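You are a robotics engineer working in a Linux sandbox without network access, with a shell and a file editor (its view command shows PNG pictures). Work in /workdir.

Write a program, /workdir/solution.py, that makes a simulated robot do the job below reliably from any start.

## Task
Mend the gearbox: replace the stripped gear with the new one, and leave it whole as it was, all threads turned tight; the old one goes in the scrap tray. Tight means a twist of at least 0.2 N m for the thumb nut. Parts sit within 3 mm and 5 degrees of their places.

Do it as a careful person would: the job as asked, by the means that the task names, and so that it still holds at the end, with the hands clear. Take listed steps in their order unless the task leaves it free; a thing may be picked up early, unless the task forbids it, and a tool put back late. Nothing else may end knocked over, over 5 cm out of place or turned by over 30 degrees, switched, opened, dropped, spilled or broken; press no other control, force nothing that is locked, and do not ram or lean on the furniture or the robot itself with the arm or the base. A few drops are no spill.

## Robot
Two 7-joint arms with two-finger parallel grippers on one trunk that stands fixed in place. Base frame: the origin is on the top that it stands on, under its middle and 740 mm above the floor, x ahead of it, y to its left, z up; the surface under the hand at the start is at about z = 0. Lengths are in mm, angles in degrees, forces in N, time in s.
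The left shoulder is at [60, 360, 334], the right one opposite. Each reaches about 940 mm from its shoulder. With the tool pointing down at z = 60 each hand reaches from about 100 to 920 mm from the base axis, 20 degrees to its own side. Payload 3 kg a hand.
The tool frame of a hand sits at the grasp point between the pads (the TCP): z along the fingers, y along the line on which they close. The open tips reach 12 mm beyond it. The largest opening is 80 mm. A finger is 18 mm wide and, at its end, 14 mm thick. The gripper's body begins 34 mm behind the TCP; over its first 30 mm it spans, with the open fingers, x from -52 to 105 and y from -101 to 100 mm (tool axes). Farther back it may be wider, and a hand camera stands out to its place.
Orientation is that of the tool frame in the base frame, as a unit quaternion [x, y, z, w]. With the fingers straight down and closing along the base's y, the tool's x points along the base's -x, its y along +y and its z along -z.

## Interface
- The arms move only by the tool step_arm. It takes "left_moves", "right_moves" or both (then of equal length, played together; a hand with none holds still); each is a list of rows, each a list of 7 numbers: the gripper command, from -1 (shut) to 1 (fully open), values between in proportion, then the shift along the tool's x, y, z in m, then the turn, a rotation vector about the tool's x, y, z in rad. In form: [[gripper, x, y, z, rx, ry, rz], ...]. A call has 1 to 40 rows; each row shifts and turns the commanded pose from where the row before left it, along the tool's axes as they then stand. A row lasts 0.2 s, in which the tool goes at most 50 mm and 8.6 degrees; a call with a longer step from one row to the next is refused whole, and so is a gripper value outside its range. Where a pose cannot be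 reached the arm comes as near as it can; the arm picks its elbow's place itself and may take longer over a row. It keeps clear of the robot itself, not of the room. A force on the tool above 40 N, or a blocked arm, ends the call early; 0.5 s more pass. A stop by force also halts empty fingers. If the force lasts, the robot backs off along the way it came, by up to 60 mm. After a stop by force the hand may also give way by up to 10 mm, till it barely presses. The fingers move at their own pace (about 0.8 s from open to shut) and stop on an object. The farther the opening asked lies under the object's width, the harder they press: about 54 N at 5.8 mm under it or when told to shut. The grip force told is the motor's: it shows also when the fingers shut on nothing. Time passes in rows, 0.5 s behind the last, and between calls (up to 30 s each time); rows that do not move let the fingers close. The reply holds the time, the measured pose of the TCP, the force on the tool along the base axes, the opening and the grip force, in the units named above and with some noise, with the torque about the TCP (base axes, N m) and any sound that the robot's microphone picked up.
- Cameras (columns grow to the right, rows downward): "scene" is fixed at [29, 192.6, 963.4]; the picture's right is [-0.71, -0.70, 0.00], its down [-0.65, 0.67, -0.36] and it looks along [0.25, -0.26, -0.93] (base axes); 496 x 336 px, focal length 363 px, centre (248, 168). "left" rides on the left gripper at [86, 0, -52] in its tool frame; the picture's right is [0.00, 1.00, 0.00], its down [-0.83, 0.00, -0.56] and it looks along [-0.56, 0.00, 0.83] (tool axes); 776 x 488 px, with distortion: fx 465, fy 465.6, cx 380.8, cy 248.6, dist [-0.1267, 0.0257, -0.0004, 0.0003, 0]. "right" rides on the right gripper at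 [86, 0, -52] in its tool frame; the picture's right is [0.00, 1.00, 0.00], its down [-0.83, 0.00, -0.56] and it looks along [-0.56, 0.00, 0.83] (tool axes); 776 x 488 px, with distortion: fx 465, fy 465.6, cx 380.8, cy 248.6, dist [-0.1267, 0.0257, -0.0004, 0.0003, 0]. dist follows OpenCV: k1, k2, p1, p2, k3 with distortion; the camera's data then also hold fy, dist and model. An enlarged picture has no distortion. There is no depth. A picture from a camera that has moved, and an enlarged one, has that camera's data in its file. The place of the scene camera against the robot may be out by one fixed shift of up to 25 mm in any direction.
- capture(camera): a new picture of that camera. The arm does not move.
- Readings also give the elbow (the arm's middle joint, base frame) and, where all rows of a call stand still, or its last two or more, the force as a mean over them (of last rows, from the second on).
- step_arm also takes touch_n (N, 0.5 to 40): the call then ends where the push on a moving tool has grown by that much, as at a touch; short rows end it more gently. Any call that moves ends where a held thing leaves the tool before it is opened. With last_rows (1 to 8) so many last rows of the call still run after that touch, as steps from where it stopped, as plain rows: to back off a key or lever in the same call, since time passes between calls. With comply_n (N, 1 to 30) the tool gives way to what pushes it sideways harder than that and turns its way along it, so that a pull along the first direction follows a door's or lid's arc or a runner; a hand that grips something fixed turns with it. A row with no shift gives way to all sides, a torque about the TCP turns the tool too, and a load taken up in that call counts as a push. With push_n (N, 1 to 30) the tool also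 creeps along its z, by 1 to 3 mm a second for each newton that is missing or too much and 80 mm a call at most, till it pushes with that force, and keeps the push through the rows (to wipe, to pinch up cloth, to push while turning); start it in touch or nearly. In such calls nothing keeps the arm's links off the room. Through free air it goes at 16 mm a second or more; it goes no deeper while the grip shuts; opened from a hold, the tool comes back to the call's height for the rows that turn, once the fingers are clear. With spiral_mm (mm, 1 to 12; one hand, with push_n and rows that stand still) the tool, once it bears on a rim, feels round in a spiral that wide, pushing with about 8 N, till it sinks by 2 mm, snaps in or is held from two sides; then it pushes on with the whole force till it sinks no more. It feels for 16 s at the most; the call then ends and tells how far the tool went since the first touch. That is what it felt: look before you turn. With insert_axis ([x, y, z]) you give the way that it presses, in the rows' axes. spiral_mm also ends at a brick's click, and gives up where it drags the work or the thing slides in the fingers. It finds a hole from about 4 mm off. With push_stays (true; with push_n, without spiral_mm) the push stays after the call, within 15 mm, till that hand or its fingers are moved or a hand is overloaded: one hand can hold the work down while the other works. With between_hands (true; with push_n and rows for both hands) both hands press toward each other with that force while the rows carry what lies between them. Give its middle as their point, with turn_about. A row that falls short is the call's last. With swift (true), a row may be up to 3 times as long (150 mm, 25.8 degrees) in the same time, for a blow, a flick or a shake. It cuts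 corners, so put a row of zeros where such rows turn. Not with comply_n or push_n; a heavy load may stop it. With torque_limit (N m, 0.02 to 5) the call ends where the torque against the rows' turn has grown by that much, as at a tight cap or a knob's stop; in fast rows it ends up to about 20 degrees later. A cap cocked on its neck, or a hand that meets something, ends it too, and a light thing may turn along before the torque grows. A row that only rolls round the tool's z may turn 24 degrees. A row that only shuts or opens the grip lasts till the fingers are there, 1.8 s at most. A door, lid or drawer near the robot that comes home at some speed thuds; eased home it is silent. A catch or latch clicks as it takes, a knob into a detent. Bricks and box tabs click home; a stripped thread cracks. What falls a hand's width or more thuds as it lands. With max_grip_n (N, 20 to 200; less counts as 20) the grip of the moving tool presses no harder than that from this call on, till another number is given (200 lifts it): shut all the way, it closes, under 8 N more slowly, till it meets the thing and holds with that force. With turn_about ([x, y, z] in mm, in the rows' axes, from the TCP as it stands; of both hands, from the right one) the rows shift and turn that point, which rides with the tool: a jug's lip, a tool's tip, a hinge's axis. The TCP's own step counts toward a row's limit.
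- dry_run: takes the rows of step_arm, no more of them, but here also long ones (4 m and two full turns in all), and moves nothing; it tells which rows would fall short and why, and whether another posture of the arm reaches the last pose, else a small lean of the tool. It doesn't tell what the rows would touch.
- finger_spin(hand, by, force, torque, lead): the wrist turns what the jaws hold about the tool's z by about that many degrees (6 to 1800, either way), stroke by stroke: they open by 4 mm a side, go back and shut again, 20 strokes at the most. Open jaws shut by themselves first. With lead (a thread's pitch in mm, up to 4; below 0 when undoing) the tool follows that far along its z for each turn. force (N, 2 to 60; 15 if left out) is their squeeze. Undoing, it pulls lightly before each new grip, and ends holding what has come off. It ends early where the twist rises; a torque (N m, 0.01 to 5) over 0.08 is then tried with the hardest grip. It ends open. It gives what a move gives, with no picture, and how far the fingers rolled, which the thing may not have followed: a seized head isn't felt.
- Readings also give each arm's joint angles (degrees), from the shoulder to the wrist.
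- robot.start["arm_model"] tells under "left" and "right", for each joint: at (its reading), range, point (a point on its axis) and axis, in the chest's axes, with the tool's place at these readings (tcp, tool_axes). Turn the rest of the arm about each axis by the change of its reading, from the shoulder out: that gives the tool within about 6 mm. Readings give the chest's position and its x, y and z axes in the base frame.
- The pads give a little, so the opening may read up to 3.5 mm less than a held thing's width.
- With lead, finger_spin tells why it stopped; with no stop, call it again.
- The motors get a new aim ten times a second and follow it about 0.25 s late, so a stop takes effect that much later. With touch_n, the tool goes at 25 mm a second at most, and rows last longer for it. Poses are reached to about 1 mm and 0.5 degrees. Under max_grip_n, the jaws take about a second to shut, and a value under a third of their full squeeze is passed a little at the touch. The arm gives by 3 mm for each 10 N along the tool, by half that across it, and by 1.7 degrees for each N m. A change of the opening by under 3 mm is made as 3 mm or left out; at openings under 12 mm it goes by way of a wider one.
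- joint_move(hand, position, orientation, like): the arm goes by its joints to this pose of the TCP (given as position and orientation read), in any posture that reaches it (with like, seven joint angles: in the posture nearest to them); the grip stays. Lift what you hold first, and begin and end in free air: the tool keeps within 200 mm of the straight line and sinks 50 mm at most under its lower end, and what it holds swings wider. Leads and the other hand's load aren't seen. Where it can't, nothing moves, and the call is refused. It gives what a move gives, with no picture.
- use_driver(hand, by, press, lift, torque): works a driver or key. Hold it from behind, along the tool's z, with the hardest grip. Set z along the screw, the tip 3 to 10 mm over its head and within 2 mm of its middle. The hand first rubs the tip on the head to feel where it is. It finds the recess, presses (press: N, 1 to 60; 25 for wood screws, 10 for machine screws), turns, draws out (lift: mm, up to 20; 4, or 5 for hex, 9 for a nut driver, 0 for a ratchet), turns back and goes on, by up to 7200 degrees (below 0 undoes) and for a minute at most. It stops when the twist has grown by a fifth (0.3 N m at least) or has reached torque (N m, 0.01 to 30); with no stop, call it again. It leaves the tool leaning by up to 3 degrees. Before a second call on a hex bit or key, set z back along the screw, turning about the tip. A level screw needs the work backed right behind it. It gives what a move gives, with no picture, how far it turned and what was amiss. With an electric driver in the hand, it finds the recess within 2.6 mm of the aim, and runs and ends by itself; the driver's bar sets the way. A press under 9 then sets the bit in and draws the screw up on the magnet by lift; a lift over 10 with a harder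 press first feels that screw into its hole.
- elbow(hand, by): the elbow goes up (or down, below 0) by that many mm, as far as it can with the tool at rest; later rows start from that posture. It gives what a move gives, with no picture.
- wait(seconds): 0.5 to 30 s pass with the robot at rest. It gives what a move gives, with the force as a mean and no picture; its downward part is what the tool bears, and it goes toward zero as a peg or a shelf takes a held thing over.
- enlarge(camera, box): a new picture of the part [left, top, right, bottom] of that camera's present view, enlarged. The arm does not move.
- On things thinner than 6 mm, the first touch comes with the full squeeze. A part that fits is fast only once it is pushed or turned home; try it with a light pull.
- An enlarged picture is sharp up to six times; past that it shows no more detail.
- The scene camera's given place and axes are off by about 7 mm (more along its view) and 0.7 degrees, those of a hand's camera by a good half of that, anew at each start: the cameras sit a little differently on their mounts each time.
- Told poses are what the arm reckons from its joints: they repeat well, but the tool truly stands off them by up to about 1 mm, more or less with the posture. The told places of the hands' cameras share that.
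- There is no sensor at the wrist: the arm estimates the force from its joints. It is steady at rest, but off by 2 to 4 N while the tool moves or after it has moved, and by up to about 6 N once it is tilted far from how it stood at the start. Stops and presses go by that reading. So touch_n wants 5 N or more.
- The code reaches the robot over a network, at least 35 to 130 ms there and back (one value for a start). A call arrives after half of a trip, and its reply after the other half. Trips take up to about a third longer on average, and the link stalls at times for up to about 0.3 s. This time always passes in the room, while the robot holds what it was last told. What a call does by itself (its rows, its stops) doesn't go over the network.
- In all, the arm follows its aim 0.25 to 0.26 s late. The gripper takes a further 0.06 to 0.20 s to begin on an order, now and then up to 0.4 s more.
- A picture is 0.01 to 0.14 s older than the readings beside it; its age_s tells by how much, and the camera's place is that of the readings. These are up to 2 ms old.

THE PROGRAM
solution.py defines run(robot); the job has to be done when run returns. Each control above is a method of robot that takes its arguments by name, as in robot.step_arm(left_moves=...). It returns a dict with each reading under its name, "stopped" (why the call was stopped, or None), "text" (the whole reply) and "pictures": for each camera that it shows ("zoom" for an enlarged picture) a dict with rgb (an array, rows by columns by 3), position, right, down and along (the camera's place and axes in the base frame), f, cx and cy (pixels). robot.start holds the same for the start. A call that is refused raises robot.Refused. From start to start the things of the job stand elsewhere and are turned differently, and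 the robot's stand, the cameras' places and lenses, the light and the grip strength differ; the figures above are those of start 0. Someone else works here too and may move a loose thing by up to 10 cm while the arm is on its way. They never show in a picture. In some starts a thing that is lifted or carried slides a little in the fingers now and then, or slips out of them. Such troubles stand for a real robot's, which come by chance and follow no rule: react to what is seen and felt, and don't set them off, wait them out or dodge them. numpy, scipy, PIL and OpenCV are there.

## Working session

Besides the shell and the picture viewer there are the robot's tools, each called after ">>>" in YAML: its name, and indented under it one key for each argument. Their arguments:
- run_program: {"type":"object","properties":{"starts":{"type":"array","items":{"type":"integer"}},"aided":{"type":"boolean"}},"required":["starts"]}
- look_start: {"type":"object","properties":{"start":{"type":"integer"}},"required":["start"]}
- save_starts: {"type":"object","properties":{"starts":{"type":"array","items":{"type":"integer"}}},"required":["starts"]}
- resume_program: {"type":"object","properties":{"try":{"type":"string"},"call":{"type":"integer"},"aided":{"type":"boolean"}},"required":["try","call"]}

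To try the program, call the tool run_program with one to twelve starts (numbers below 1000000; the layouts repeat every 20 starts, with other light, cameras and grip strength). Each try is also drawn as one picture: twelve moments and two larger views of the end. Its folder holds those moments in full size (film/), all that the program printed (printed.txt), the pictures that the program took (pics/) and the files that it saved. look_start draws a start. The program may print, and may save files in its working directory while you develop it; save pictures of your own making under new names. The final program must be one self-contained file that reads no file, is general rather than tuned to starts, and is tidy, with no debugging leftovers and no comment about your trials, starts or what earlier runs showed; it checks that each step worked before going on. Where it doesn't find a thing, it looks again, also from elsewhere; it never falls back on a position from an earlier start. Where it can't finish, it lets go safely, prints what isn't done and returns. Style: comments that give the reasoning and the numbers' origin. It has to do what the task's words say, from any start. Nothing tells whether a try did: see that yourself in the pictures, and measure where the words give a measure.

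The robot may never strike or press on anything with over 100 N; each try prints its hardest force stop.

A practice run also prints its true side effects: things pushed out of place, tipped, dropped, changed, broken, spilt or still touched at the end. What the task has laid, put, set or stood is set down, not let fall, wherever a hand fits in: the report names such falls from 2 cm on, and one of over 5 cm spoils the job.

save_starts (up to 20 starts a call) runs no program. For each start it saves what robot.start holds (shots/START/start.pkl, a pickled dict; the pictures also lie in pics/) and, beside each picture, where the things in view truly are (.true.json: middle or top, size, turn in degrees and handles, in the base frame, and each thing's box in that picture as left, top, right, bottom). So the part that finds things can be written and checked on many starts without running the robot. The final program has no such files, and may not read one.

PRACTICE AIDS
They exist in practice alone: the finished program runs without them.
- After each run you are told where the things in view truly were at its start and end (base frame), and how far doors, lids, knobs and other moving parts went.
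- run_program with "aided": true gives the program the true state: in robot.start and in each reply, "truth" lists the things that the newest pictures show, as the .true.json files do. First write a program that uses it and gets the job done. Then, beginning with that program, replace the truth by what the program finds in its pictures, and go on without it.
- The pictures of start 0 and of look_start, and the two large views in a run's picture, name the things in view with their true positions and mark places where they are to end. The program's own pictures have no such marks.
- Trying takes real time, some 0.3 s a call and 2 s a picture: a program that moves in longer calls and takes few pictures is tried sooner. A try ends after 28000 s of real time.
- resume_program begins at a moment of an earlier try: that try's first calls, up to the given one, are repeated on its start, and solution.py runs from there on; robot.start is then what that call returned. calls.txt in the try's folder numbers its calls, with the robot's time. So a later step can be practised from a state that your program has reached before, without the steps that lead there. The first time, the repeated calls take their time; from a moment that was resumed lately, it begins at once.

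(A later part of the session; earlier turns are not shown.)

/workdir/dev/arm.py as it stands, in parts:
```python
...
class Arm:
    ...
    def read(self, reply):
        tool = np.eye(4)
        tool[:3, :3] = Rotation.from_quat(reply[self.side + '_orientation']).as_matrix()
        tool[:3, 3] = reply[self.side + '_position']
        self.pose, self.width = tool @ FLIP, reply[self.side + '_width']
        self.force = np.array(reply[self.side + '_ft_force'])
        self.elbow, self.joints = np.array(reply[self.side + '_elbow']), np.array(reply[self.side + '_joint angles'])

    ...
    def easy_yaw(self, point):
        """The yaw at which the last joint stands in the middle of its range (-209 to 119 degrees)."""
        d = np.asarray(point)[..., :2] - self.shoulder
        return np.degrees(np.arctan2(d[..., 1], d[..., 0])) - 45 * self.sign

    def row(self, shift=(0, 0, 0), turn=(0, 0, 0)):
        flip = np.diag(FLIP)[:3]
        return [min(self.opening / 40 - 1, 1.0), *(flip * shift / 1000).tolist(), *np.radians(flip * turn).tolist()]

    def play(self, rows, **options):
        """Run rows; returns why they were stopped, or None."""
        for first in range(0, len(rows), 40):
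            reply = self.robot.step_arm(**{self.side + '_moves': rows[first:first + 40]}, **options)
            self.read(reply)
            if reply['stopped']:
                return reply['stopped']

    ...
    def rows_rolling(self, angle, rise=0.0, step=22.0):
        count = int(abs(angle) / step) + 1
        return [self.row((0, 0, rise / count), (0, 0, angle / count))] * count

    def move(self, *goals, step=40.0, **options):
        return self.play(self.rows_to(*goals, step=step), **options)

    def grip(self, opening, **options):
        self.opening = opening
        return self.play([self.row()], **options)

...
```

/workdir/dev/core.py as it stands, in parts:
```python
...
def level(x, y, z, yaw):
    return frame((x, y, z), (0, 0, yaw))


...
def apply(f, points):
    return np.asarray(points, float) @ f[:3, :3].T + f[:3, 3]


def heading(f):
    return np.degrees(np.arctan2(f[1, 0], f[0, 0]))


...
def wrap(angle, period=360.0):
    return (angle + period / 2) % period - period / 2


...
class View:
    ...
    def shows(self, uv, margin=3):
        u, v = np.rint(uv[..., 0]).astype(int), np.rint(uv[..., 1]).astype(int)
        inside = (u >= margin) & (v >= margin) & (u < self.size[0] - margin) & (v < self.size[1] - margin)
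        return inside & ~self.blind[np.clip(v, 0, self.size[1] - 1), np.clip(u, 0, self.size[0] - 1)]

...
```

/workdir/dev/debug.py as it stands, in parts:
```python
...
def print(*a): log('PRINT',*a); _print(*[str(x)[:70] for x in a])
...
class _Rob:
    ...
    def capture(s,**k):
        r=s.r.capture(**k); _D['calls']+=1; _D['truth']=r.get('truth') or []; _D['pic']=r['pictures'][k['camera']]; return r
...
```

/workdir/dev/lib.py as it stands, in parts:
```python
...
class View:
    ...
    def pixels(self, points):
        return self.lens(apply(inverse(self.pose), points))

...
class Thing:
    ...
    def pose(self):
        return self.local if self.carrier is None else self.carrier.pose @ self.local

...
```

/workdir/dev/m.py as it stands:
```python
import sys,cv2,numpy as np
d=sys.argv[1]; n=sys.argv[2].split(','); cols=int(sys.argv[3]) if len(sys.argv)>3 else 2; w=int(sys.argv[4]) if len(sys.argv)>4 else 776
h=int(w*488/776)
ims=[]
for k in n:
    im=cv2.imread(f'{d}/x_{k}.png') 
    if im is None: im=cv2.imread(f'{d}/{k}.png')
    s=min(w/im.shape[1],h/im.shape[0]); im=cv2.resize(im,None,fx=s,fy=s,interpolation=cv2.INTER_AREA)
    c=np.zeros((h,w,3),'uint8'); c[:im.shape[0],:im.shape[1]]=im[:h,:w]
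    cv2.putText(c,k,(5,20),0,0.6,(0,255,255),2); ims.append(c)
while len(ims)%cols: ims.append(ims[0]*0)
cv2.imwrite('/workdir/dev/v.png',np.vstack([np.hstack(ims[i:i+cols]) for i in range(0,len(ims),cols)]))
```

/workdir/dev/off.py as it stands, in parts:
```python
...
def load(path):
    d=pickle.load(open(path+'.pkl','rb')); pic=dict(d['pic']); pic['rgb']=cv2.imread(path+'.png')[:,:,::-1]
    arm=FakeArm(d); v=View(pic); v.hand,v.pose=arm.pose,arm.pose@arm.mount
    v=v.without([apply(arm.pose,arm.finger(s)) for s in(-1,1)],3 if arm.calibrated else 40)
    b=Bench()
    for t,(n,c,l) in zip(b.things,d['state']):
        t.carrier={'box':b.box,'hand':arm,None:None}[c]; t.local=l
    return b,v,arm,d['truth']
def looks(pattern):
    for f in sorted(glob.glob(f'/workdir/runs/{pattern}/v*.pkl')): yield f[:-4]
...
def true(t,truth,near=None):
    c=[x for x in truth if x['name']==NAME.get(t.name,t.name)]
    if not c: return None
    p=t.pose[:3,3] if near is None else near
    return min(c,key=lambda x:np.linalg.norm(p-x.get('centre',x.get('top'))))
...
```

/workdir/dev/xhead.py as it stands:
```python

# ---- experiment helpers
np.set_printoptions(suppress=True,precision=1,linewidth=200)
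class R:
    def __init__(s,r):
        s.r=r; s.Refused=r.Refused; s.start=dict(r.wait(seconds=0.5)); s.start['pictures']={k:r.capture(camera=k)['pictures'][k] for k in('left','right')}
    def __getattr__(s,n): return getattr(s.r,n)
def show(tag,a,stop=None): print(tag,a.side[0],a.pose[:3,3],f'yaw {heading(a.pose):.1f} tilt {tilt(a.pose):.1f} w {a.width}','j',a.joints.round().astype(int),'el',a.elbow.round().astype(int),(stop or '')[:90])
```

>>> resume_program:
  try: "020_start5"
  call: 231
  aided: true

```text
start 5: the program ran to its end; ended at 612 s after 70 calls; force stops 0; side effects: gb nut1 is still touched; picture: runs/025_start5/film.png
truly, at the start (base frame, mm): gearbox base middle [300.0, -17.0, 39.0], turned -90.0 degrees; red gear middle [300.0, 46.0, 44.0], turned -90.0 degrees; new gear middle [304.0, -328.0, 24.0], turned -122.0 degrees; blue gear middle [300.0, -34.0, 49.0], turned -90.0 degrees; green gear middle [299.0, -79.0, 49.0], turned -90.0 degrees; clear cover middle [300.0, -17.0, 70.0], turned -90.0 degrees; thumb nut middle [300.0, 85.0, 72.0], turned -90.0 degrees; thumb nut middle [299.0, -119.0, 72.0], turned -90.0 degrees; stripped gear middle [303.0, 6.0, 44.0], turned -90.0 degrees; scrap top [303.0, 205.0, 4.0], turned -72.0 degrees; gearbox leaflet middle [590.0, -7.0, 133.0], turned -84.0 degrees; gear board middle [353.0, -316.0, 12.0], turned -126.0 degrees; scrap tray middle [303.0, 205.0, 14.0], turned -72.0 degrees
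truly, at the end (base frame, mm): gearbox base middle [299.0, -16.0, 39.0], turned -90.0 degrees; red gear middle [299.0, 47.0, 44.0], turned -90.0 degrees; new gear middle [299.0, 7.0, 44.0], turned -162.0 degrees; blue gear middle [300.0, -33.0, 49.0], turned 106.0 degrees; green gear middle [300.0, -78.0, 49.0], turned -90.0 degrees; clear cover middle [299.0, -17.0, 70.0], turned -90.0 degrees; thumb nut middle [299.0, 86.0, 72.0], turned -153.0 degrees; thumb nut middle [406.0, -197.0, 7.0], turned -128.0 degrees; stripped gear middle [304.0, 209.0, 19.0], turned -30.0 degrees; scrap top [303.0, 205.0, 4.0], turned -72.0 degrees; scrap tray middle [303.0, 205.0, 14.0], turned -72.0 degrees; gearbox leaflet middle [590.0, -7.0, 133.0], turned -84.0 degrees; gear board middle [353.0, -316.0, 12.0], turned -126.0 degrees
0 r [299.4  85.   80.6] yaw -4.0 tilt 0.1 w 23.8 j [ 51  20  10 136  -8  25  72] el [ 166 -208  603] 
0 open 0.19 shut 0.17 end -0.03 hand -23.8 nut (-140.0, 72.0, [-90.0]) (-148.0, 72.0, [-90.0]) stopped in row 10 
1 open 0.05 shut 0.03 end -0.1 hand -24.0 nut (-148.0, 72.0, [-90.0]) (-148.0, 72.0, [-90.0]) stopped in row 10 
2 open -0.01 shut 0.07 end 0.09 hand -23.9 nut (-148.0, 72.0, [-90.0]) (-149.0, 72.0, [-90.0]) stopped in row 10 
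3 open 0.12 shut 0.2 end -0.05 hand -25.7 nut (-149.0, 72.0, [-90.0]) (-149.0, 72.0, [-90.0]) stopped in row 10 
4 open 0.08 shut 0.07 end -0.07 hand -25.5 nut (-149.0, 72.0, [-90.0]) (-150.0, 72.0, [-90.0]) stopped in row 11 
5 open 0.2 shut 0.24 -0.9:0.61 -2.4:0.64 -4.3:0.45 -5.4:0.46 -6.9:0.36 -8.7:0.39 -10.4:0.27 -11.6:0.26 -13.4:0.2 -14.7:0.29 (-150.0, 72.0, [-90.0]) (-151.0, 72.0, [-90.0])
6 open 0.11 shut 0.13 -0.9:0.46 -2.6:0.48 -4.2:0.38 -5.6:0.48 -7.3:0.4 -8.6:0.43 -10.5:0.35 -11.8:0.25 -13.1:0.3 -15.0:0.22 (-151.0, 72.0, [-90.0]) (-153.0, 72.0, [-90.0])
```

```bash
cd /workdir; cat > dev/x1.py <<'E'
def run(robot):
    robot=R(robot); arms=[Arm(robot,'left'),Arm(robot,'right')]; a=min(arms,key=lambda a:a.pose[2,3]); show('0',a)
    P=a.pose[:3,3].copy()
    def nut():
        r=robot.capture(camera=a.side); t=[x for x in r['truth'] if x['name']=='thumb nut']; t=min(t,key=lambda x:np.linalg.norm(x['centre']-P))
        b=[x['yaw'] for x in r['truth'] if x['name']=='gearbox base']
        return t['yaw'],b
    def go(rows,**o):
        r=robot.step_arm(**{a.side+'_moves':rows},**o); a.read(r); return r
    y0=a.easy_yaw(P)+20
    def series(tag,opening,sign,force,n=7,dy=0):
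        a.opening=33; a.play([a.row()]+a.rows_rolling(wrap(y0+dy-sign*6-heading(a.pose)))); a.move(level(*P,y0+dy)); n0=nut()
        a.opening=opening; r=go([a.row()],max_grip_n=force); h0=heading(a.pose); out=[r[a.side+'_wrist_torque'][2]]
        for i in range(n):
            r=go([a.row(turn=(0,0,sign*1.5)),a.row()]); out.append(r[a.side+'_wrist_torque'][2])
        print(tag,'grip',r[a.side+'_grasp_force'],'w',a.width,*out,n0,nut())
    series('free-',33,-1,60); series('free+',33,1,60)
    series('25N',0,-1,25,12); series('60N',0,-1,60,12); series('200N',0,-1,200,12)
    a.grip(33)
    r=robot.finger_spin(hand=a.side,by=60,force=40,torque=0.4,lead=1); a.read(r); print(r['time_s'],r['stopped'],r['text'].split('chest axes')[-1][70:],nut())
    r=robot.finger_spin(hand=a.side,by=60,force=40,torque=0.8,lead=1); a.read(r); print(r['time_s'],r['stopped'],r['text'].split('chest axes')[-1][70:],nut())
    series('undo',0,1,200,12)
E
cd dev; cat core.py arm.py xhead.py x1.py > ../solution.py
```

```text
(no output)
```

>>> resume_program:
  try: "020_start5"
  call: 231
  aided: true

```text
start 5: the program ran to its end; ended at 651 s after 100 calls; force stops 0; side effects: gb nut1 is still touched; picture: runs/026_start5/film.png
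truly, at the start (base frame, mm): gearbox base middle [300.0, -17.0, 39.0], turned -90.0 degrees; red gear middle [300.0, 46.0, 44.0], turned -90.0 degrees; new gear middle [304.0, -328.0, 24.0], turned -122.0 degrees; blue gear middle [300.0, -34.0, 49.0], turned -90.0 degrees; green gear middle [299.0, -79.0, 49.0], turned -90.0 degrees; clear cover middle [300.0, -17.0, 70.0], turned -90.0 degrees; thumb nut middle [300.0, 85.0, 72.0], turned -90.0 degrees; thumb nut middle [299.0, -119.0, 72.0], turned -90.0 degrees; stripped gear middle [303.0, 6.0, 44.0], turned -90.0 degrees; scrap top [303.0, 205.0, 4.0], turned -72.0 degrees; gearbox leaflet middle [590.0, -7.0, 133.0], turned -84.0 degrees; gear board middle [353.0, -316.0, 12.0], turned -126.0 degrees; scrap tray middle [303.0, 205.0, 14.0], turned -72.0 degrees
truly, at the end (base frame, mm): gearbox base middle [300.0, -16.0, 39.0], turned -90.0 degrees; red gear middle [300.0, 47.0, 44.0], turned -90.0 degrees; new gear middle [300.0, 7.0, 44.0], turned -162.0 degrees; blue gear middle [300.0, -33.0, 49.0], turned 106.0 degrees; green gear middle [300.0, -78.0, 49.0], turned -90.0 degrees; clear cover middle [300.0, -17.0, 70.0], turned -90.0 degrees; thumb nut middle [300.0, 86.0, 72.0], turned -145.0 degrees; thumb nut middle [406.0, -197.0, 7.0], turned -128.0 degrees; stripped gear middle [304.0, 209.0, 19.0], turned -30.0 degrees; scrap top [303.0, 205.0, 4.0], turned -72.0 degrees; scrap tray middle [303.0, 205.0, 14.0], turned -72.0 degrees; gearbox leaflet middle [590.0, -7.0, 133.0], turned -84.0 degrees; gear board middle [353.0, -316.0, 12.0], turned -126.0 degrees
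0 r [299.4  85.   80.6] yaw -4.0 tilt 0.1 w 23.8 j [ 51  20  10 136  -8  25  72] el [ 166 -208  603] 
free- grip 0.1 w 32.7 0.15 0.08 0.09 0.14 0.09 0.09 0.07 0.12 (-140.0, [-90.0]) (-140.0, [-90.0])
free+ grip 0.0 w 32.7 0.12 0.1 0.12 0.14 0.13 0.11 0.08 0.04 (-140.0, [-90.0]) (-140.0, [-90.0])
25N grip 22.7 w 23.4 0.12 0.19 0.17 0.19 0.19 0.2 0.11 0.13 0.08 0.25 0.29 0.35 0.33 (-140.0, [-90.0]) (-141.0, [-90.0])
60N grip 49.8 w 23.1 0.12 0.3 0.27 0.22 0.22 0.15 0.15 0.06 0.08 0.19 0.24 0.23 0.29 (-141.0, [-90.0]) (-142.0, [-90.0])
200N grip 49.8 w 23.1 -0.05 0.19 0.19 0.14 0.12 0.15 0.11 0.05 0.08 0.02 0.15 0.32 0.38 (-142.0, [-90.0]) (-143.0, [-90.0])
626.6 the twist at the wrist rose to the torque asked for 2.0
strokes: 2
stopped: the twist at the wrist rose to the torque asked for (-147.0, [-90.0])
634.1 None 60.0
strokes: 1 (-148.0, [-90.0])
undo grip 49.8 w 23.1 0.15 0.05 -0.05 0.01 0.1 0.1 0.11 0.2 0.07 0.04 -0.15 -0.09 -0.03 (-148.0, [-90.0]) (-145.0, [-90.0])
```

```bash
cd /workdir
grep "thumb nut" runs/020_start0/log.txt | grep -v '^\[[0-9]* [0-9]*s\]    ' | sed -n 4,14p | cut -c1-150; python dev/m.py runs/020_start0 v009,v010,v011,v012 2 776 2>/dev/null
```

```text
[18 44s] STROKE_RANGE thumb nut
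[20 48s] STROKE_RANGE thumb nut
[42 131s] PICK_UP thumb nut
[45 133s]   see_held thumb nut True [0.85] at [280. -84.  88.] err [-0.3 -0.3  1.3] yaw 0.0 tilt 0.4/0  [  -0.3    0.   -15.1   -0.3    0.3 -102.1] 0.
[45 133s] SET_DOWN thumb nut
[52 144s]   see_loose thumb nut True [0.85] at [ 140. -112.    7.] err [-0.3  0.5  0.2] yaw 0.0 tilt 0.5/0   0.2s
[52 144s] SET_ASIDE thumb nut
[62 166s] UNSCREW thumb nut
[64 170s]   see_fitted thumb nut True [0.65] at [302. 118.  72.] err [-1.1  0.4 -0.5] yaw 0.0 tilt 0.4/0 h 0.2  0.0s
[66 173s] STROKE_RANGE thumb nut
[68 177s] STROKE_RANGE thumb nut
```

View /workdir/dev/v.png

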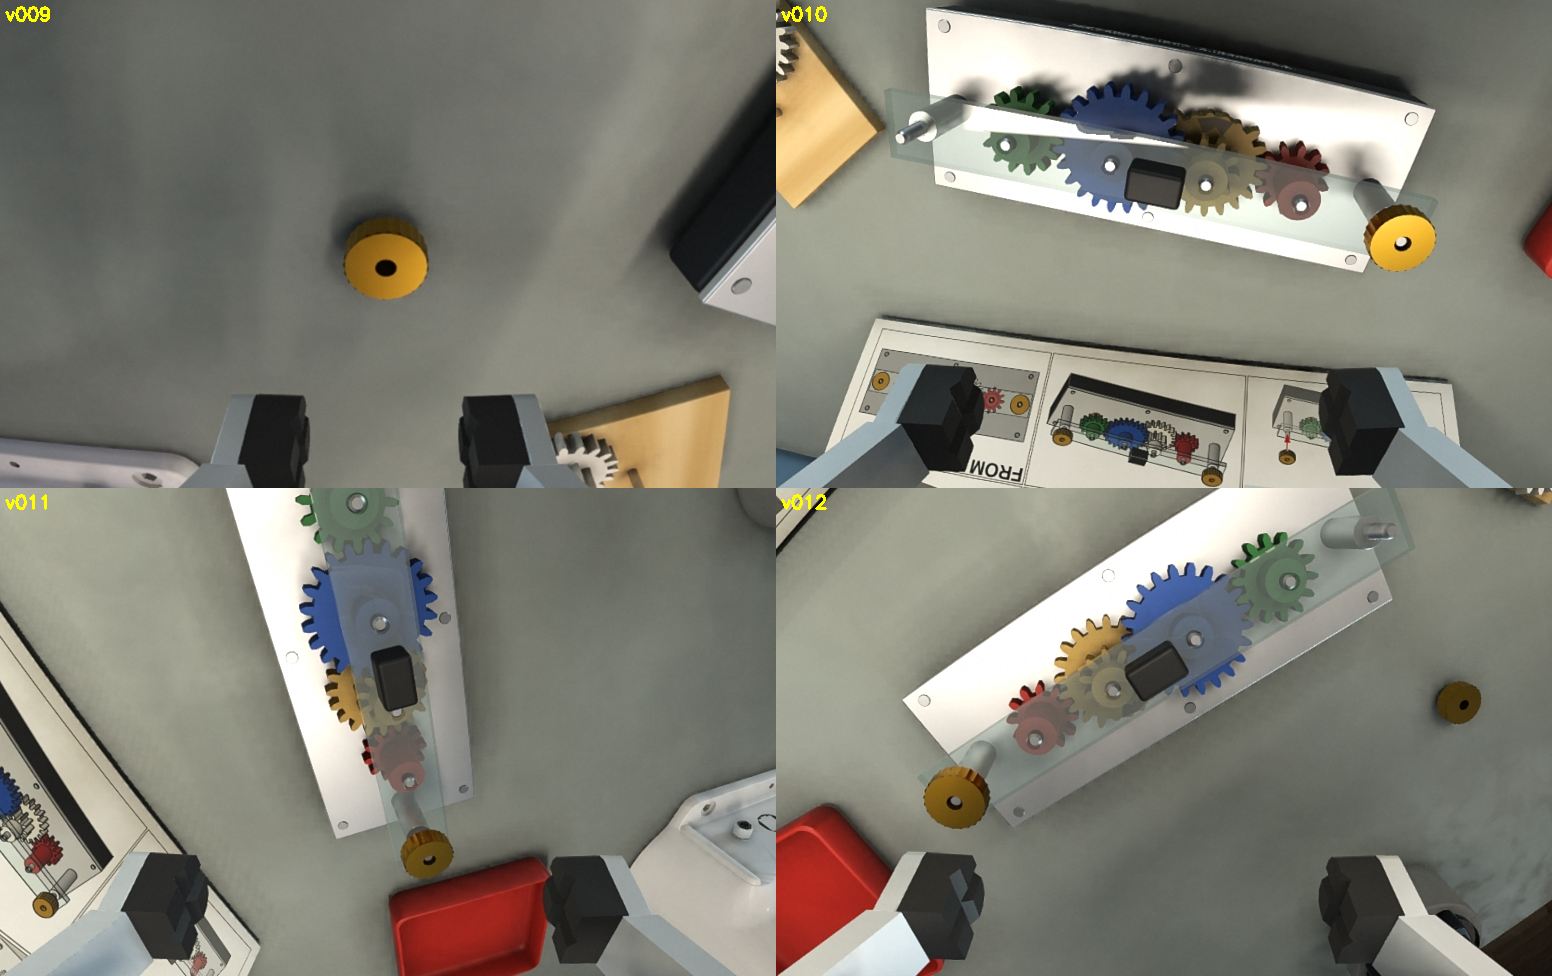

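```bash
cd /workdir; grep -A60 "slipped" runs/020_start0/log.txt | grep "LOOK\|thumb nut [TF]" | cut -c1-130 | head -14
cd dev; cat > t10.py <<'E'
from off import *
ims=[]
for k in sys.argv[2].split(','):
    b,v,arm,tr=load(f'/workdir/runs/{sys.argv[1]}/{k}')
    t=min([x for x in tr if x['name']=='thumb nut'],key=lambda x:np.linalg.norm(x['centre'][:2]-arm.pose[:2,3])); print(t)
    K=4; im=cv2.resize(v.rgb[:,:,::-1],None,fx=K,fy=K,interpolation=cv2.INTER_CUBIC)
    u=(v.pixels(np.array(t['centre']))*K).astype(int)
    ims.append(cv2.copyMakeBorder(im,400,400,400,400,0)[u[1]+400-220:u[1]+400+220,u[0]+400-220:u[0]+400+220])
cv2.imwrite('v.png',np.hstack(ims))
E
python t10.py 020_start0 v017,v018,v019
```

```text
[98 269s] LOOK 16
[98 269s]   find thumb nut True [0.85, 0.46, 0.54, 0.43] at [194. 145.  15.] err [ 2.  -4.4  7.7] yaw -0.0 tilt 11.5/180   0.5s
[100 273s] LOOK 17
[100 273s]   see_loose thumb nut False [0.11] at [194. 145.  15.] err [-60.  -14.4   7.7] yaw -0.0 tilt 11.5/180   0.1s
[102 277s] LOOK 18
[102 277s]   find thumb nut True [0.84, 0.43, 0.4, 0.49] at [283. 163.   8.] err [-0.3 -0.3  1.1] yaw 0.0 tilt 20.2/180   0.5s
[105 283s] LOOK 19
[105 283s]   see_loose thumb nut False [0.3] at [283. 163.   8.] err [-0.3 -0.3  1.1] yaw 0.0 tilt 20.2/180   0.1s
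[107 288s] LOOK 20
[107 288s]   find thumb nut True [0.84, 0.41, 0.57, 0.36] at [283. 160.   8.] err [ 0.  -3.4  1.1] yaw 0.0 tilt 4.4/180   0.5s
[110 293s] LOOK 21
[110 293s]   see_loose thumb nut True [0.67] at [281. 162.   4.] err [-1.6 -1.2 -2.9] yaw 0.0 tilt 3.3/180   0.2s
[116 301s] LOOK 22
[116 301s]   see_held thumb nut True [0.55] at [281. 161.  25.] err [-0.8 -3.5 -2. ] yaw 0.0 tilt 2.3/179  [ -0.7   0.  -16.3   1.
{'name': 'thumb nut', 'centre': [254.0, 159.0, 7.0], 'size': [25.0, 24.0, 14.0], 'yaw': 167.0, 'tilt': 180, 'foot_top_z': [0.0, 14.0]}
{'name': 'thumb nut', 'centre': [283.0, 163.0, 7.0], 'size': [25.0, 24.0, 14.0], 'yaw': 167.0, 'tilt': 180, 'foot_top_z': [0.0, 14.0]}
{'name': 'thumb nut', 'centre': [283.0, 163.0, 7.0], 'size': [25.0, 24.0, 14.0], 'yaw': 167.0, 'tilt': 180, 'foot_top_z': [0.0, 14.0]}
```

View /workdir/dev/v.png

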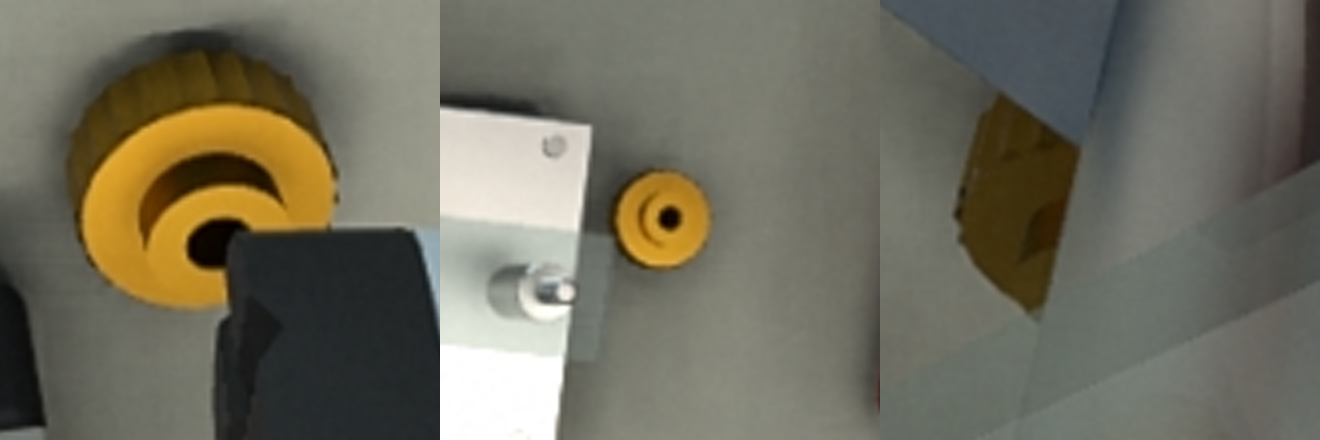

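```bash
cd /workdir/dev; mkdir -p old2; cp core.py arm.py see.py job.py debug.py old2/; cat > t12.py <<'E'
from off import *
from multiprocessing import Pool
def one(p):
    b,v,arm,tr=load(p); out=[]
    if not arm.calibrated: return out
    med=np.median(v.rgb[::4,::4].reshape(-1,3),0)
    def rgb(pts):
        uv=v.pixels(pts)
        if not v.shows(uv).all(): return None
        uv=np.rint(uv).astype(int); return v.rgb[uv[:,1],uv[:,0]]+10.
    a=np.arange(12)*np.pi/6; ring=np.c_[np.cos(a),np.sin(a),0*a]
    for t in b.parts+[b.board]:
        if t.local is None or t.carrier is arm: continue
        x=true(t,tr)
        if not x or np.linalg.norm(x['centre'][:2]-t.pose[:2,3])>5 or t in(b.red,b.green): continue
        if t.carrier is b.box and t is not b.cover and t not in b.nuts: continue
        pts={'cover':ring*[8,4,0]+[-2.4,0,19],'thumb nut':ring*8+[0,0,10],'gear board':ring*25+[0,0,9]}.get(t.name,ring*18+[0,0,4])
        c=rgb(apply(t.pose,pts))
        if c is not None: out.append((t.name,*np.median(c/c.sum(1,keepdims=True),0),np.median(c.mean(1)),np.median(c.mean(1))/(med.mean()+10)))
    out.append(('median',*((med+10)/(med+10).sum()),med.mean()+10,1))
    return out
R=[r for o in Pool(2).map(one,[p for p in looks('02[01]_*')][::2]) for r in o]
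for n in sorted({r[0] for r in R}):
    A=np.array([r[1:] for r in R if r[0]==n]); print(n,len(A),'lo',np.percentile(A,2,0),'hi',np.percentile(A,98,0))
E
python t12.py
```

```text
blue gear 18 lo [ 0.17  0.29  0.3  56.42  0.5 ] hi [  0.37   0.34   0.54 105.25   0.78]
cover 93 lo [ 0.32  0.33  0.3  36.15  0.29] hi [  0.37   0.34   0.35 100.23   0.75]
gear board 28 lo [  0.38   0.34   0.22 119.79   1.  ] hi [  0.43   0.35   0.27 234.04   1.62]
median 273 lo [ 0.32  0.32  0.28 91.59  1.  ] hi [  0.39   0.35   0.33 167.21   1.  ]
new gear 18 lo [  0.34   0.33   0.28 110.52   0.85] hi [  0.38   0.34   0.31 215.47   1.59]
stripped gear 31 lo [ 0.43  0.34  0.16 66.67  0.59] hi [  0.5    0.36   0.23 144.1    1.11]
thumb nut 153 lo [ 0.35  0.34  0.1  27.92  0.25] hi [  0.53   0.39   0.31 232.65   1.88]
```

```bash
cd /workdir/dev && cat build.sh && cat core.py
```

```text
#!/bin/bash
cd /workdir/dev; cat core.py arm.py see.py job.py > lib.py
if [ "$1" = final ]; then cp lib.py ../solution.py; else cat lib.py debug.py > ../solution.py; fi
python -m py_compile ../solution.py && python -m pyflakes lib.py 2>/dev/null; wc -l ../solution.py
import copy

import cv2
import numpy as np
from scipy.optimize import least_squares
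from scipy.spatial.transform import Rotation

# ---------------------------------------------------------------- rigid frames (mm, degrees)

def frame(shift=(0, 0, 0), turn=(0, 0, 0)):
    """4x4 frame from a shift and a rotation vector."""
    out = np.eye(4)
    out[:3, :3] = cv2.Rodrigues(np.radians(np.array(turn, float)))[0]
    out[:3, 3] = shift
    return out


def numbers(f):
    """The shift and rotation vector of a frame, as six numbers."""
    return np.r_[f[:3, 3], Rotation.from_matrix(f[:3, :3]).as_rotvec(degrees=True)]


def level(x, y, z, yaw):
    return frame((x, y, z), (0, 0, yaw))


def inverse(f):
    out = np.eye(4)
    out[:3, :3] = f[:3, :3].T
    out[:3, 3] = -f[:3, :3].T @ f[:3, 3]
    return out


def apply(f, points):
    return np.asarray(points, float) @ f[:3, :3].T + f[:3, 3]


def heading(f):
    return np.degrees(np.arctan2(f[1, 0], f[0, 0]))


def tilt(f):
    return np.degrees(np.arccos(np.clip(f[2, 2], -1, 1)))


def wrap(angle, period=360.0):
    return (angle + period / 2) % period - period / 2


def grid(*axes):
    return np.stack(np.meshgrid(*axes, indexing='ij'), -1).reshape(-1, len(axes)).astype(float)


def span(radius, step):
    return step * np.arange(-int(radius / step), int(radius / step) + 1)


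def unit(v):
    v = np.asarray(v, float)
    return v / np.maximum(np.linalg.norm(v, axis=-1, keepdims=True), 1e-9)


# ---------------------------------------------------------------- shapes

class Solid:
    """An upright prism with a star-shaped outline. `edges` names the edges worth looking for:
    t(op), b(ottom), v(ertical; of a round solid, its two contour lines). A `flat` one hides nothing."""

    def __init__(self, outline, z0, z1, at=(0, 0), edges='tbv', step=1.5, radius=None, flat=False):
        self.z0, self.z1, self.at, self.radius, self.flat = z0, z1, np.array(at, float), radius, flat
        self.edges, self.step = edges, step
        a = np.array(outline, float)
        self.outline = a + self.at
        d = np.roll(a, -1, 0) - a
        out = unit(np.c_[d[:, 1], -d[:, 0], np.zeros(len(a))])
        rows = []
        for i in range(len(a)):
            n = max(1, round(np.linalg.norm(d[i]) / step))
            for s in (np.arange(n) + 0.5) / n:
                for key, z, up in (('t', z1, 1), ('b', z0, -1)):
                    if key in edges:
                        rows.append([*(self.outline[i] + s * d[i]), z, *unit(d[i]), 0, *out[i], 0, 0, up])
            if 'v' in edges and radius is None:
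                rows += [[*self.outline[i], z, 0, 0, 1, *out[i], *out[i - 1]] for z in self.heights()]
        # A row: point, direction of the edge, and the normals of the two faces that meet there.
        self.rows = np.array(rows, float).reshape(-1, 12)
        dense = (a[:, None] + np.linspace(0, 1, 40)[:, None] * d[:, None]).reshape(-1, 2)
        self.reach = np.interp(np.arange(720) * np.pi / 360 - np.pi, np.arctan2(dense[:, 1], dense[:, 0]),
                               np.hypot(*dense.T), period=2 * np.pi)

    def heights(self):
        n = max(1, round((self.z1 - self.z0) / self.step))
        return self.z0 + (np.arange(n) + 0.5) / n * (self.z1 - self.z0)

    def rows_from(self, eye):
        rows = self.rows
        rows = rows[np.maximum(((eye - rows[:, :3]) * rows[:, 6:9]).sum(1),
                               ((eye - rows[:, :3]) * rows[:, 9:]).sum(1)) > 0]
        to_eye = eye[:2] - self.at
        if self.radius and 'v' in self.edges and np.hypot(*to_eye) > 1.5 * self.radius:
            for side in (-1, 1):
                a = np.arctan2(to_eye[1], to_eye[0]) + side * np.arccos(self.radius / np.hypot(*to_eye))
                n = np.array([np.cos(a), np.sin(a), 0])
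                rows = np.vstack([rows, [[*(self.at + self.radius * n[:2]), z, 0, 0, 1, *n, *n]
                                         for z in self.heights()]])
        return rows

    def hides(self, points, eye):
        """Which points lie behind this solid as seen from the eye."""
        p, d = points[:, :2] - self.at, eye - points
        dz = np.where(np.abs(d[:, 2]) < 1e-6, 1e-6, d[:, 2])
        ta, tb = (self.z0 - points[:, 2]) / dz, (self.z1 - points[:, 2]) / dz
        dd = (d[:, :2] ** 2).sum(1) + 1e-9
        mid = -(p * d[:, :2]).sum(1) / dd
        half = np.sqrt(np.maximum(mid ** 2 - ((p ** 2).sum(1) - self.reach.max() ** 2) / dd, 0))
        lo = np.maximum(np.maximum(np.minimum(ta, tb), mid - half), 0)
        hi = np.minimum(np.minimum(np.maximum(ta, tb), mid + half), 1)
        hidden = hi > lo + 1e-9
        if self.radius is None and hidden.any():
            k = np.flatnonzero(hidden)
            t = lo[k, None] + (hi - lo)[k, None] * np.linspace(0, 1, 14)
            q = p[k, None] + t[..., None] * d[k, None, :2]
            index = np.rint((np.arctan2(q[..., 1], q[..., 0]) + np.pi) * 360 / np.pi).astype(int) % 720
            hidden[k] = (np.hypot(q[..., 0], q[..., 1]) < self.reach[index]).any(1)
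        return hidden


def cylinder(radius, z0, z1, at=(0, 0), edges='tbv', step=1.2, flat=False, n=None):
    n = n or max(14, round(2 * np.pi * radius / step))
    a = np.arange(n) * 2 * np.pi / n
    corner = radius / np.cos(np.pi / n)  # so that the sides' middles lie on the circle
    return Solid(corner * np.c_[np.cos(a), np.sin(a)], z0, z1, at, edges, max(step, 2 * np.pi * radius / n),
                 radius, flat)


def block(length, width, z0, z1, at=(0, 0), edges='tbv', step=2.0, flat=False):
    corners = np.array([[1, -1], [1, 1], [-1, 1], [-1, -1]]) * [length / 2, width / 2]
    return Solid(corners, z0, z1, at, edges, step, None, flat)


# ---------------------------------------------------------------- pictures

class View:
    """A picture, its lens, and `pose`: the camera's frame (right, down, along) in the base frame."""

    def __init__(self, picture):
        self.rgb = np.ascontiguousarray(picture['rgb'][..., :3])
        self.size = self.rgb.shape[1::-1]
        self.focal = np.array([picture['f'], picture.get('fy', picture['f'])], float)
        self.centre = np.array([picture['cx'], picture['cy']], float)
        self.dist = np.array(picture.get('dist', np.zeros(5)), float)
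        self.told = np.eye(4)
        axes = np.array([picture['right'], picture['down'], picture['along']], float).T
        self.told[:3, :3] = Rotation.from_matrix(axes).as_matrix()
        self.told[:3, 3] = picture['position']
        self.pose = self.told
        self.blind = np.zeros(self.rgb.shape[:2], bool)
        self.screens = []  # (solids, frame in the camera) of what stands in the way
        self._maps = {}
        # Colour gradients (x, y) per pixel. The square root evens out edges in shade and in light.
        image = cv2.GaussianBlur(np.sqrt(self.rgb.astype(np.float32) + 6) * 16, (0, 0), 0.8)
        self.slopes = [cv2.Sobel(image, cv2.CV_32F, 1 - k, k, ksize=3, scale=1 / 8) for k in (0, 1)]

    def lens(self, p):
        """Pixels of points given in the camera's frame."""
        z = np.maximum(p[..., 2], 1.0)
        x, y = np.clip(p[..., 0] / z, -1.6, 1.6), np.clip(p[..., 1] / z, -1.6, 1.6)
        k1, k2, p1, p2, k3 = self.dist
        r = x * x + y * y
        scale = 1 + r * (k1 + r * (k2 + r * k3))
        return np.stack([x * scale + 2 * p1 * x * y + p2 * (r + 2 * x * x),
                         y * scale + p1 * (r + 2 * y * y) + 2 * p2 * x * y], -1) * self.focal + self.centre

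    def pixels(self, points):
        return self.lens(apply(inverse(self.pose), points))

    def shows(self, uv, margin=3):
        u, v = np.rint(uv[..., 0]).astype(int), np.rint(uv[..., 1]).astype(int)
        inside = (u >= margin) & (v >= margin) & (u < self.size[0] - margin) & (v < self.size[1] - margin)
        return inside & ~self.blind[np.clip(v, 0, self.size[1] - 1), np.clip(u, 0, self.size[0] - 1)]

    def without(self, bodies, margin=3):
        """This view, blind where these convex bodies (each given by its corners) are."""
        cover = self.blind.astype(np.uint8)
        for corners in bodies:
            hull = cv2.convexHull(np.rint(self.pixels(corners)).astype(np.int32))
            cv2.fillConvexPoly(cover, hull, 1)
            cv2.polylines(cover, [hull], True, 1, 2 * margin + 1)
        view = copy.copy(self)
        view.blind = cover > 0
        return view

    def behind(self, things):
        """This view, with these things hiding whatever lies behind them."""
        view = copy.copy(self)
        view.screens = [(thing.solids, inverse(self.pose) @ thing.pose) for thing in things]
        return view

    def colour(self, points):
        """The mean shares of red, green and blue at these points."""
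        uv = np.clip(np.rint(self.pixels(points)).astype(int), 0, np.array(self.size) - 1)
        rgb = self.rgb[uv[:, 1], uv[:, 0]] + 10.0
        return (rgb / rgb.sum(1, keepdims=True)).mean(0)

    def edge_strength(self, uv, normal):
        """How much of an edge across `normal` there is at uv (N x K x 2)."""
        uv = uv.astype(np.float32)
        gx, gy = (cv2.remap(g, uv[..., 0], uv[..., 1], cv2.INTER_CUBIC) for g in self.slopes)
        nx, ny = normal[:, 0, None, None], normal[:, 1, None, None]
        return np.linalg.norm(gx * nx + gy * ny, axis=-1) - np.linalg.norm(gy * nx - gx * ny, axis=-1)

    def edge_maps(self, slack):
        """For eight directions: near 1 within `slack` px of an edge across that direction. The local
        mean is taken off, or any busy patch (the leaflet, say) would look like everything."""
        if slack not in self._maps:
            gx, gy = self.slopes
            xx, yy, xy = (gx * gx).sum(-1), (gy * gy).sum(-1), (gx * gy).sum(-1)
            disc = cv2.getStructuringElement(cv2.MORPH_ELLIPSE, (2 * slack + 1,) * 2)
            maps = []
            for a in np.arange(8) * np.pi / 8:
                across = np.maximum(xx * np.cos(a) ** 2 + yy * np.sin(a) ** 2 + xy * np.sin(2 * a), 0)
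                g = np.maximum(np.sqrt(across) - 1.5 * np.sqrt(np.maximum(xx + yy - across, 0)) - 0.5, 0)
                g = cv2.GaussianBlur(cv2.dilate((g / (g + 4)).astype(np.float32), disc), (0, 0), 0.3 + slack / 2)
                maps.append(g - 0.7 * cv2.blur(g, (25 + 6 * slack,) * 2))
            self._maps[slack] = np.array(maps)
        return self._maps[slack]


def likeness(view, rows, frames, slack):
    """Mean edge evidence for the same edge samples at each of many frames (in the camera)."""
    maps, scores = view.edge_maps(slack), []
    frames, rows = np.array(frames, np.float32), rows.astype(np.float32)
    for part in np.array_split(frames, 1 + len(frames) * len(rows) // 150000):
        turn = part[:, :3, :3].transpose(0, 2, 1)
        p = rows[:, :3] @ turn + part[:, None, :3, 3]
        t = rows[:, 3:6] @ turn
        along = t[..., :2] * p[..., 2:] - p[..., :2] * t[..., 2:]
        way = np.rint(np.arctan2(along[..., 0], -along[..., 1]) * 8 / np.pi).astype(int) % 8
        uv = view.lens(p)
        u, v = (np.clip(np.rint(uv[..., k]).astype(int), 0, view.size[k] - 1) for k in (0, 1))
        scores.append((maps[way, v, u] * view.shows(uv)).mean(1))
    return np.concatenate(scores)


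def edges_in_view(view, group, pose):
    """The edge samples of a group at this pose that the view shows, in the group's frame."""
    placed = [(solids, inverse(view.pose) @ pose @ f) for solids, f in group]
    rows, lifted = [], []
    for (solids, f), (_, in_camera) in zip(group, placed):
        own = np.vstack([s.rows_from(inverse(in_camera)[:3, 3]) for s in solids])
        points = apply(in_camera, own[:, :3] + 0.3 * (own[:, 6:9] + np.abs(own[:, 9:]) * [0, 0, 1]))
        shown = view.shows(view.lens(points)) & (points[:, 2] > 20)
        rows.append(np.c_[apply(f, own[shown, :3]), own[shown, 3:6] @ f[:3, :3].T])
        lifted.append(points[shown])  # just off the surface, so that a solid does not hide its own edges
    rows, lifted = np.vstack(rows), np.vstack(lifted)
    free = np.ones(len(rows), bool)
    for solids, f in placed + view.screens:
        back = inverse(f)
        points = apply(back, lifted)
        for solid in solids:
            if not solid.flat:
                free &= ~solid.hides(points, back[:3, 3])
    return rows[free]


def project_edges(view, rows, f):
    uv = view.lens(apply(f, rows[:, :3]))
    along = unit(view.lens(apply(f, rows[:, :3] + 0.1 * rows[:, 3:6])) - uv)
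    return uv, np.c_[along[:, 1], -along[:, 0]]


def nearest_edges(view, uv, normal, reach):
    """Offset (px, along the normal) and strength of the likeliest edge within reach of each sample."""
    if not len(uv):
        return np.zeros(0), np.zeros(0)
    steps = np.arange(-np.ceil(reach) - 0.5, np.ceil(reach) + 0.75, 0.5)
    g = view.edge_strength(uv[:, None] + steps[:, None] * normal[:, None], normal)
    peak = (g[:, 1:-1] >= g[:, :-2]) & (g[:, 1:-1] > g[:, 2:]) & (g[:, 1:-1] > 0)
    worth = np.where(peak, np.sqrt(np.abs(g[:, 1:-1])) * np.exp(-0.7 * (steps[1:-1] / reach) ** 2), 0)
    i, k = np.arange(len(uv)), worth.argmax(1) + 1
    a, b, c = g[i, k - 1], g[i, k], g[i, k + 1]
    offset = steps[k] + 0.25 * np.clip((a - c) / np.minimum(a - 2 * b + c, -1e-6), -1, 1)
    return offset, np.where(worth.max(1) > 0, b, 0)


def refine(view, group, pose, spread, reaches=(6, 4, 3, 2, 1.5)):
    """Move a group (a list of solids, each with its frame) until its edges lie on the picture's.

    `spread` says how far the pose may be off: along the base's axes, then about its own. Returns the
    share of the visible edges that found their match, and the pose."""
    camera, spread, x = inverse(view.pose), np.array(spread, float), np.zeros(6)

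    def moved(y):
        return frame(y[:3]) @ pose @ frame(turn=y[3:])

    def matches(reach):
        rows = edges_in_view(view, group, moved(x))
        uv, normal = project_edges(view, rows, camera @ moved(x))
        return rows[:, :3], uv, normal, *nearest_edges(view, uv, normal, reach)

    for reach in reaches:
        points, uv, normal, offset, strength = matches(reach)
        slope = np.array([((view.lens(apply(camera @ moved(x + 0.01 * e), points)) - uv) * normal).sum(1) / 0.01
                          for e in np.eye(6)]).T
        step = np.zeros(6)
        for _ in range(6):
            weight = (strength / (strength + 4)) ** 2 / (1 + ((slope @ step - offset) / (0.35 * reach)) ** 2)
            step = np.linalg.solve(slope.T @ (slope * weight[:, None]) + np.diag(spread ** -2),
                                   slope.T @ (weight * offset) - x / spread ** 2)
        x = x + step
    close = max(1.0, 0.3 * view.focal[0] / max((camera @ moved(x))[2, 3], 60))  # 1 px or 0.3 mm
    *_, offset, strength = matches(1.5 * close)
    return np.sum((np.abs(offset) < close) & (strength > 1.5)) / (len(offset) + 10), moved(x)


def shifted(pose, shifts):
    poses = np.repeat(pose[None], len(shifts), 0)
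    poses[:, :shifts.shape[1], 3] += shifts
    return poses


def thinned(rows, count):
    return rows[np.linspace(0, len(rows) - 1, min(count, len(rows))).astype(int)]


def sweep(view, outline, attitudes, step, count):
    """The likeliest few poses of an outline, anywhere on the part of the table that the hands reach."""
    places = grid(np.arange(70, 640, step), np.arange(-500, 500, step))
    places = places[view.shows(view.pixels(np.c_[places, np.zeros(len(places))]))]
    poses = np.concatenate([shifted(attitude, places) for attitude in attitudes])
    scores = likeness(view, thinned(outline.rows, 32), inverse(view.pose) @ poses, round(step / 1.7))
    found = []
    for _ in range(count):
        found.append(poses[scores.argmax()])
        scores[np.linalg.norm(poses[:, :3, 3] - found[-1][:3, 3], axis=1) < 25] = -1
    return found


def nearby(view, group, guesses, shifts, count=1):
    """The likeliest few of the guesses, each at the best of the shifts."""
    camera, best = inverse(view.pose), []
    slack = int(np.clip(round(1.1 * view.focal[0] / max((camera @ guesses[0])[2, 3], 60)), 1, 4))  # 1.1 mm
    for guess in guesses:
        rows = edges_in_view(view, group, guess)
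        if len(rows) >= 20:
            poses = shifted(guess, shifts)
            scores = likeness(view, thinned(rows, 160), camera @ poses, slack)
            best.append((scores.max(), poses[scores.argmax()]))
    return [pose for _, pose in sorted(best, key=lambda b: -b[0])[:count]]


def best_fit(view, group, poses, spread):
    return max((refine(view, group, pose, spread) for pose in poses), key=lambda f: f[0], default=(0, None))
```

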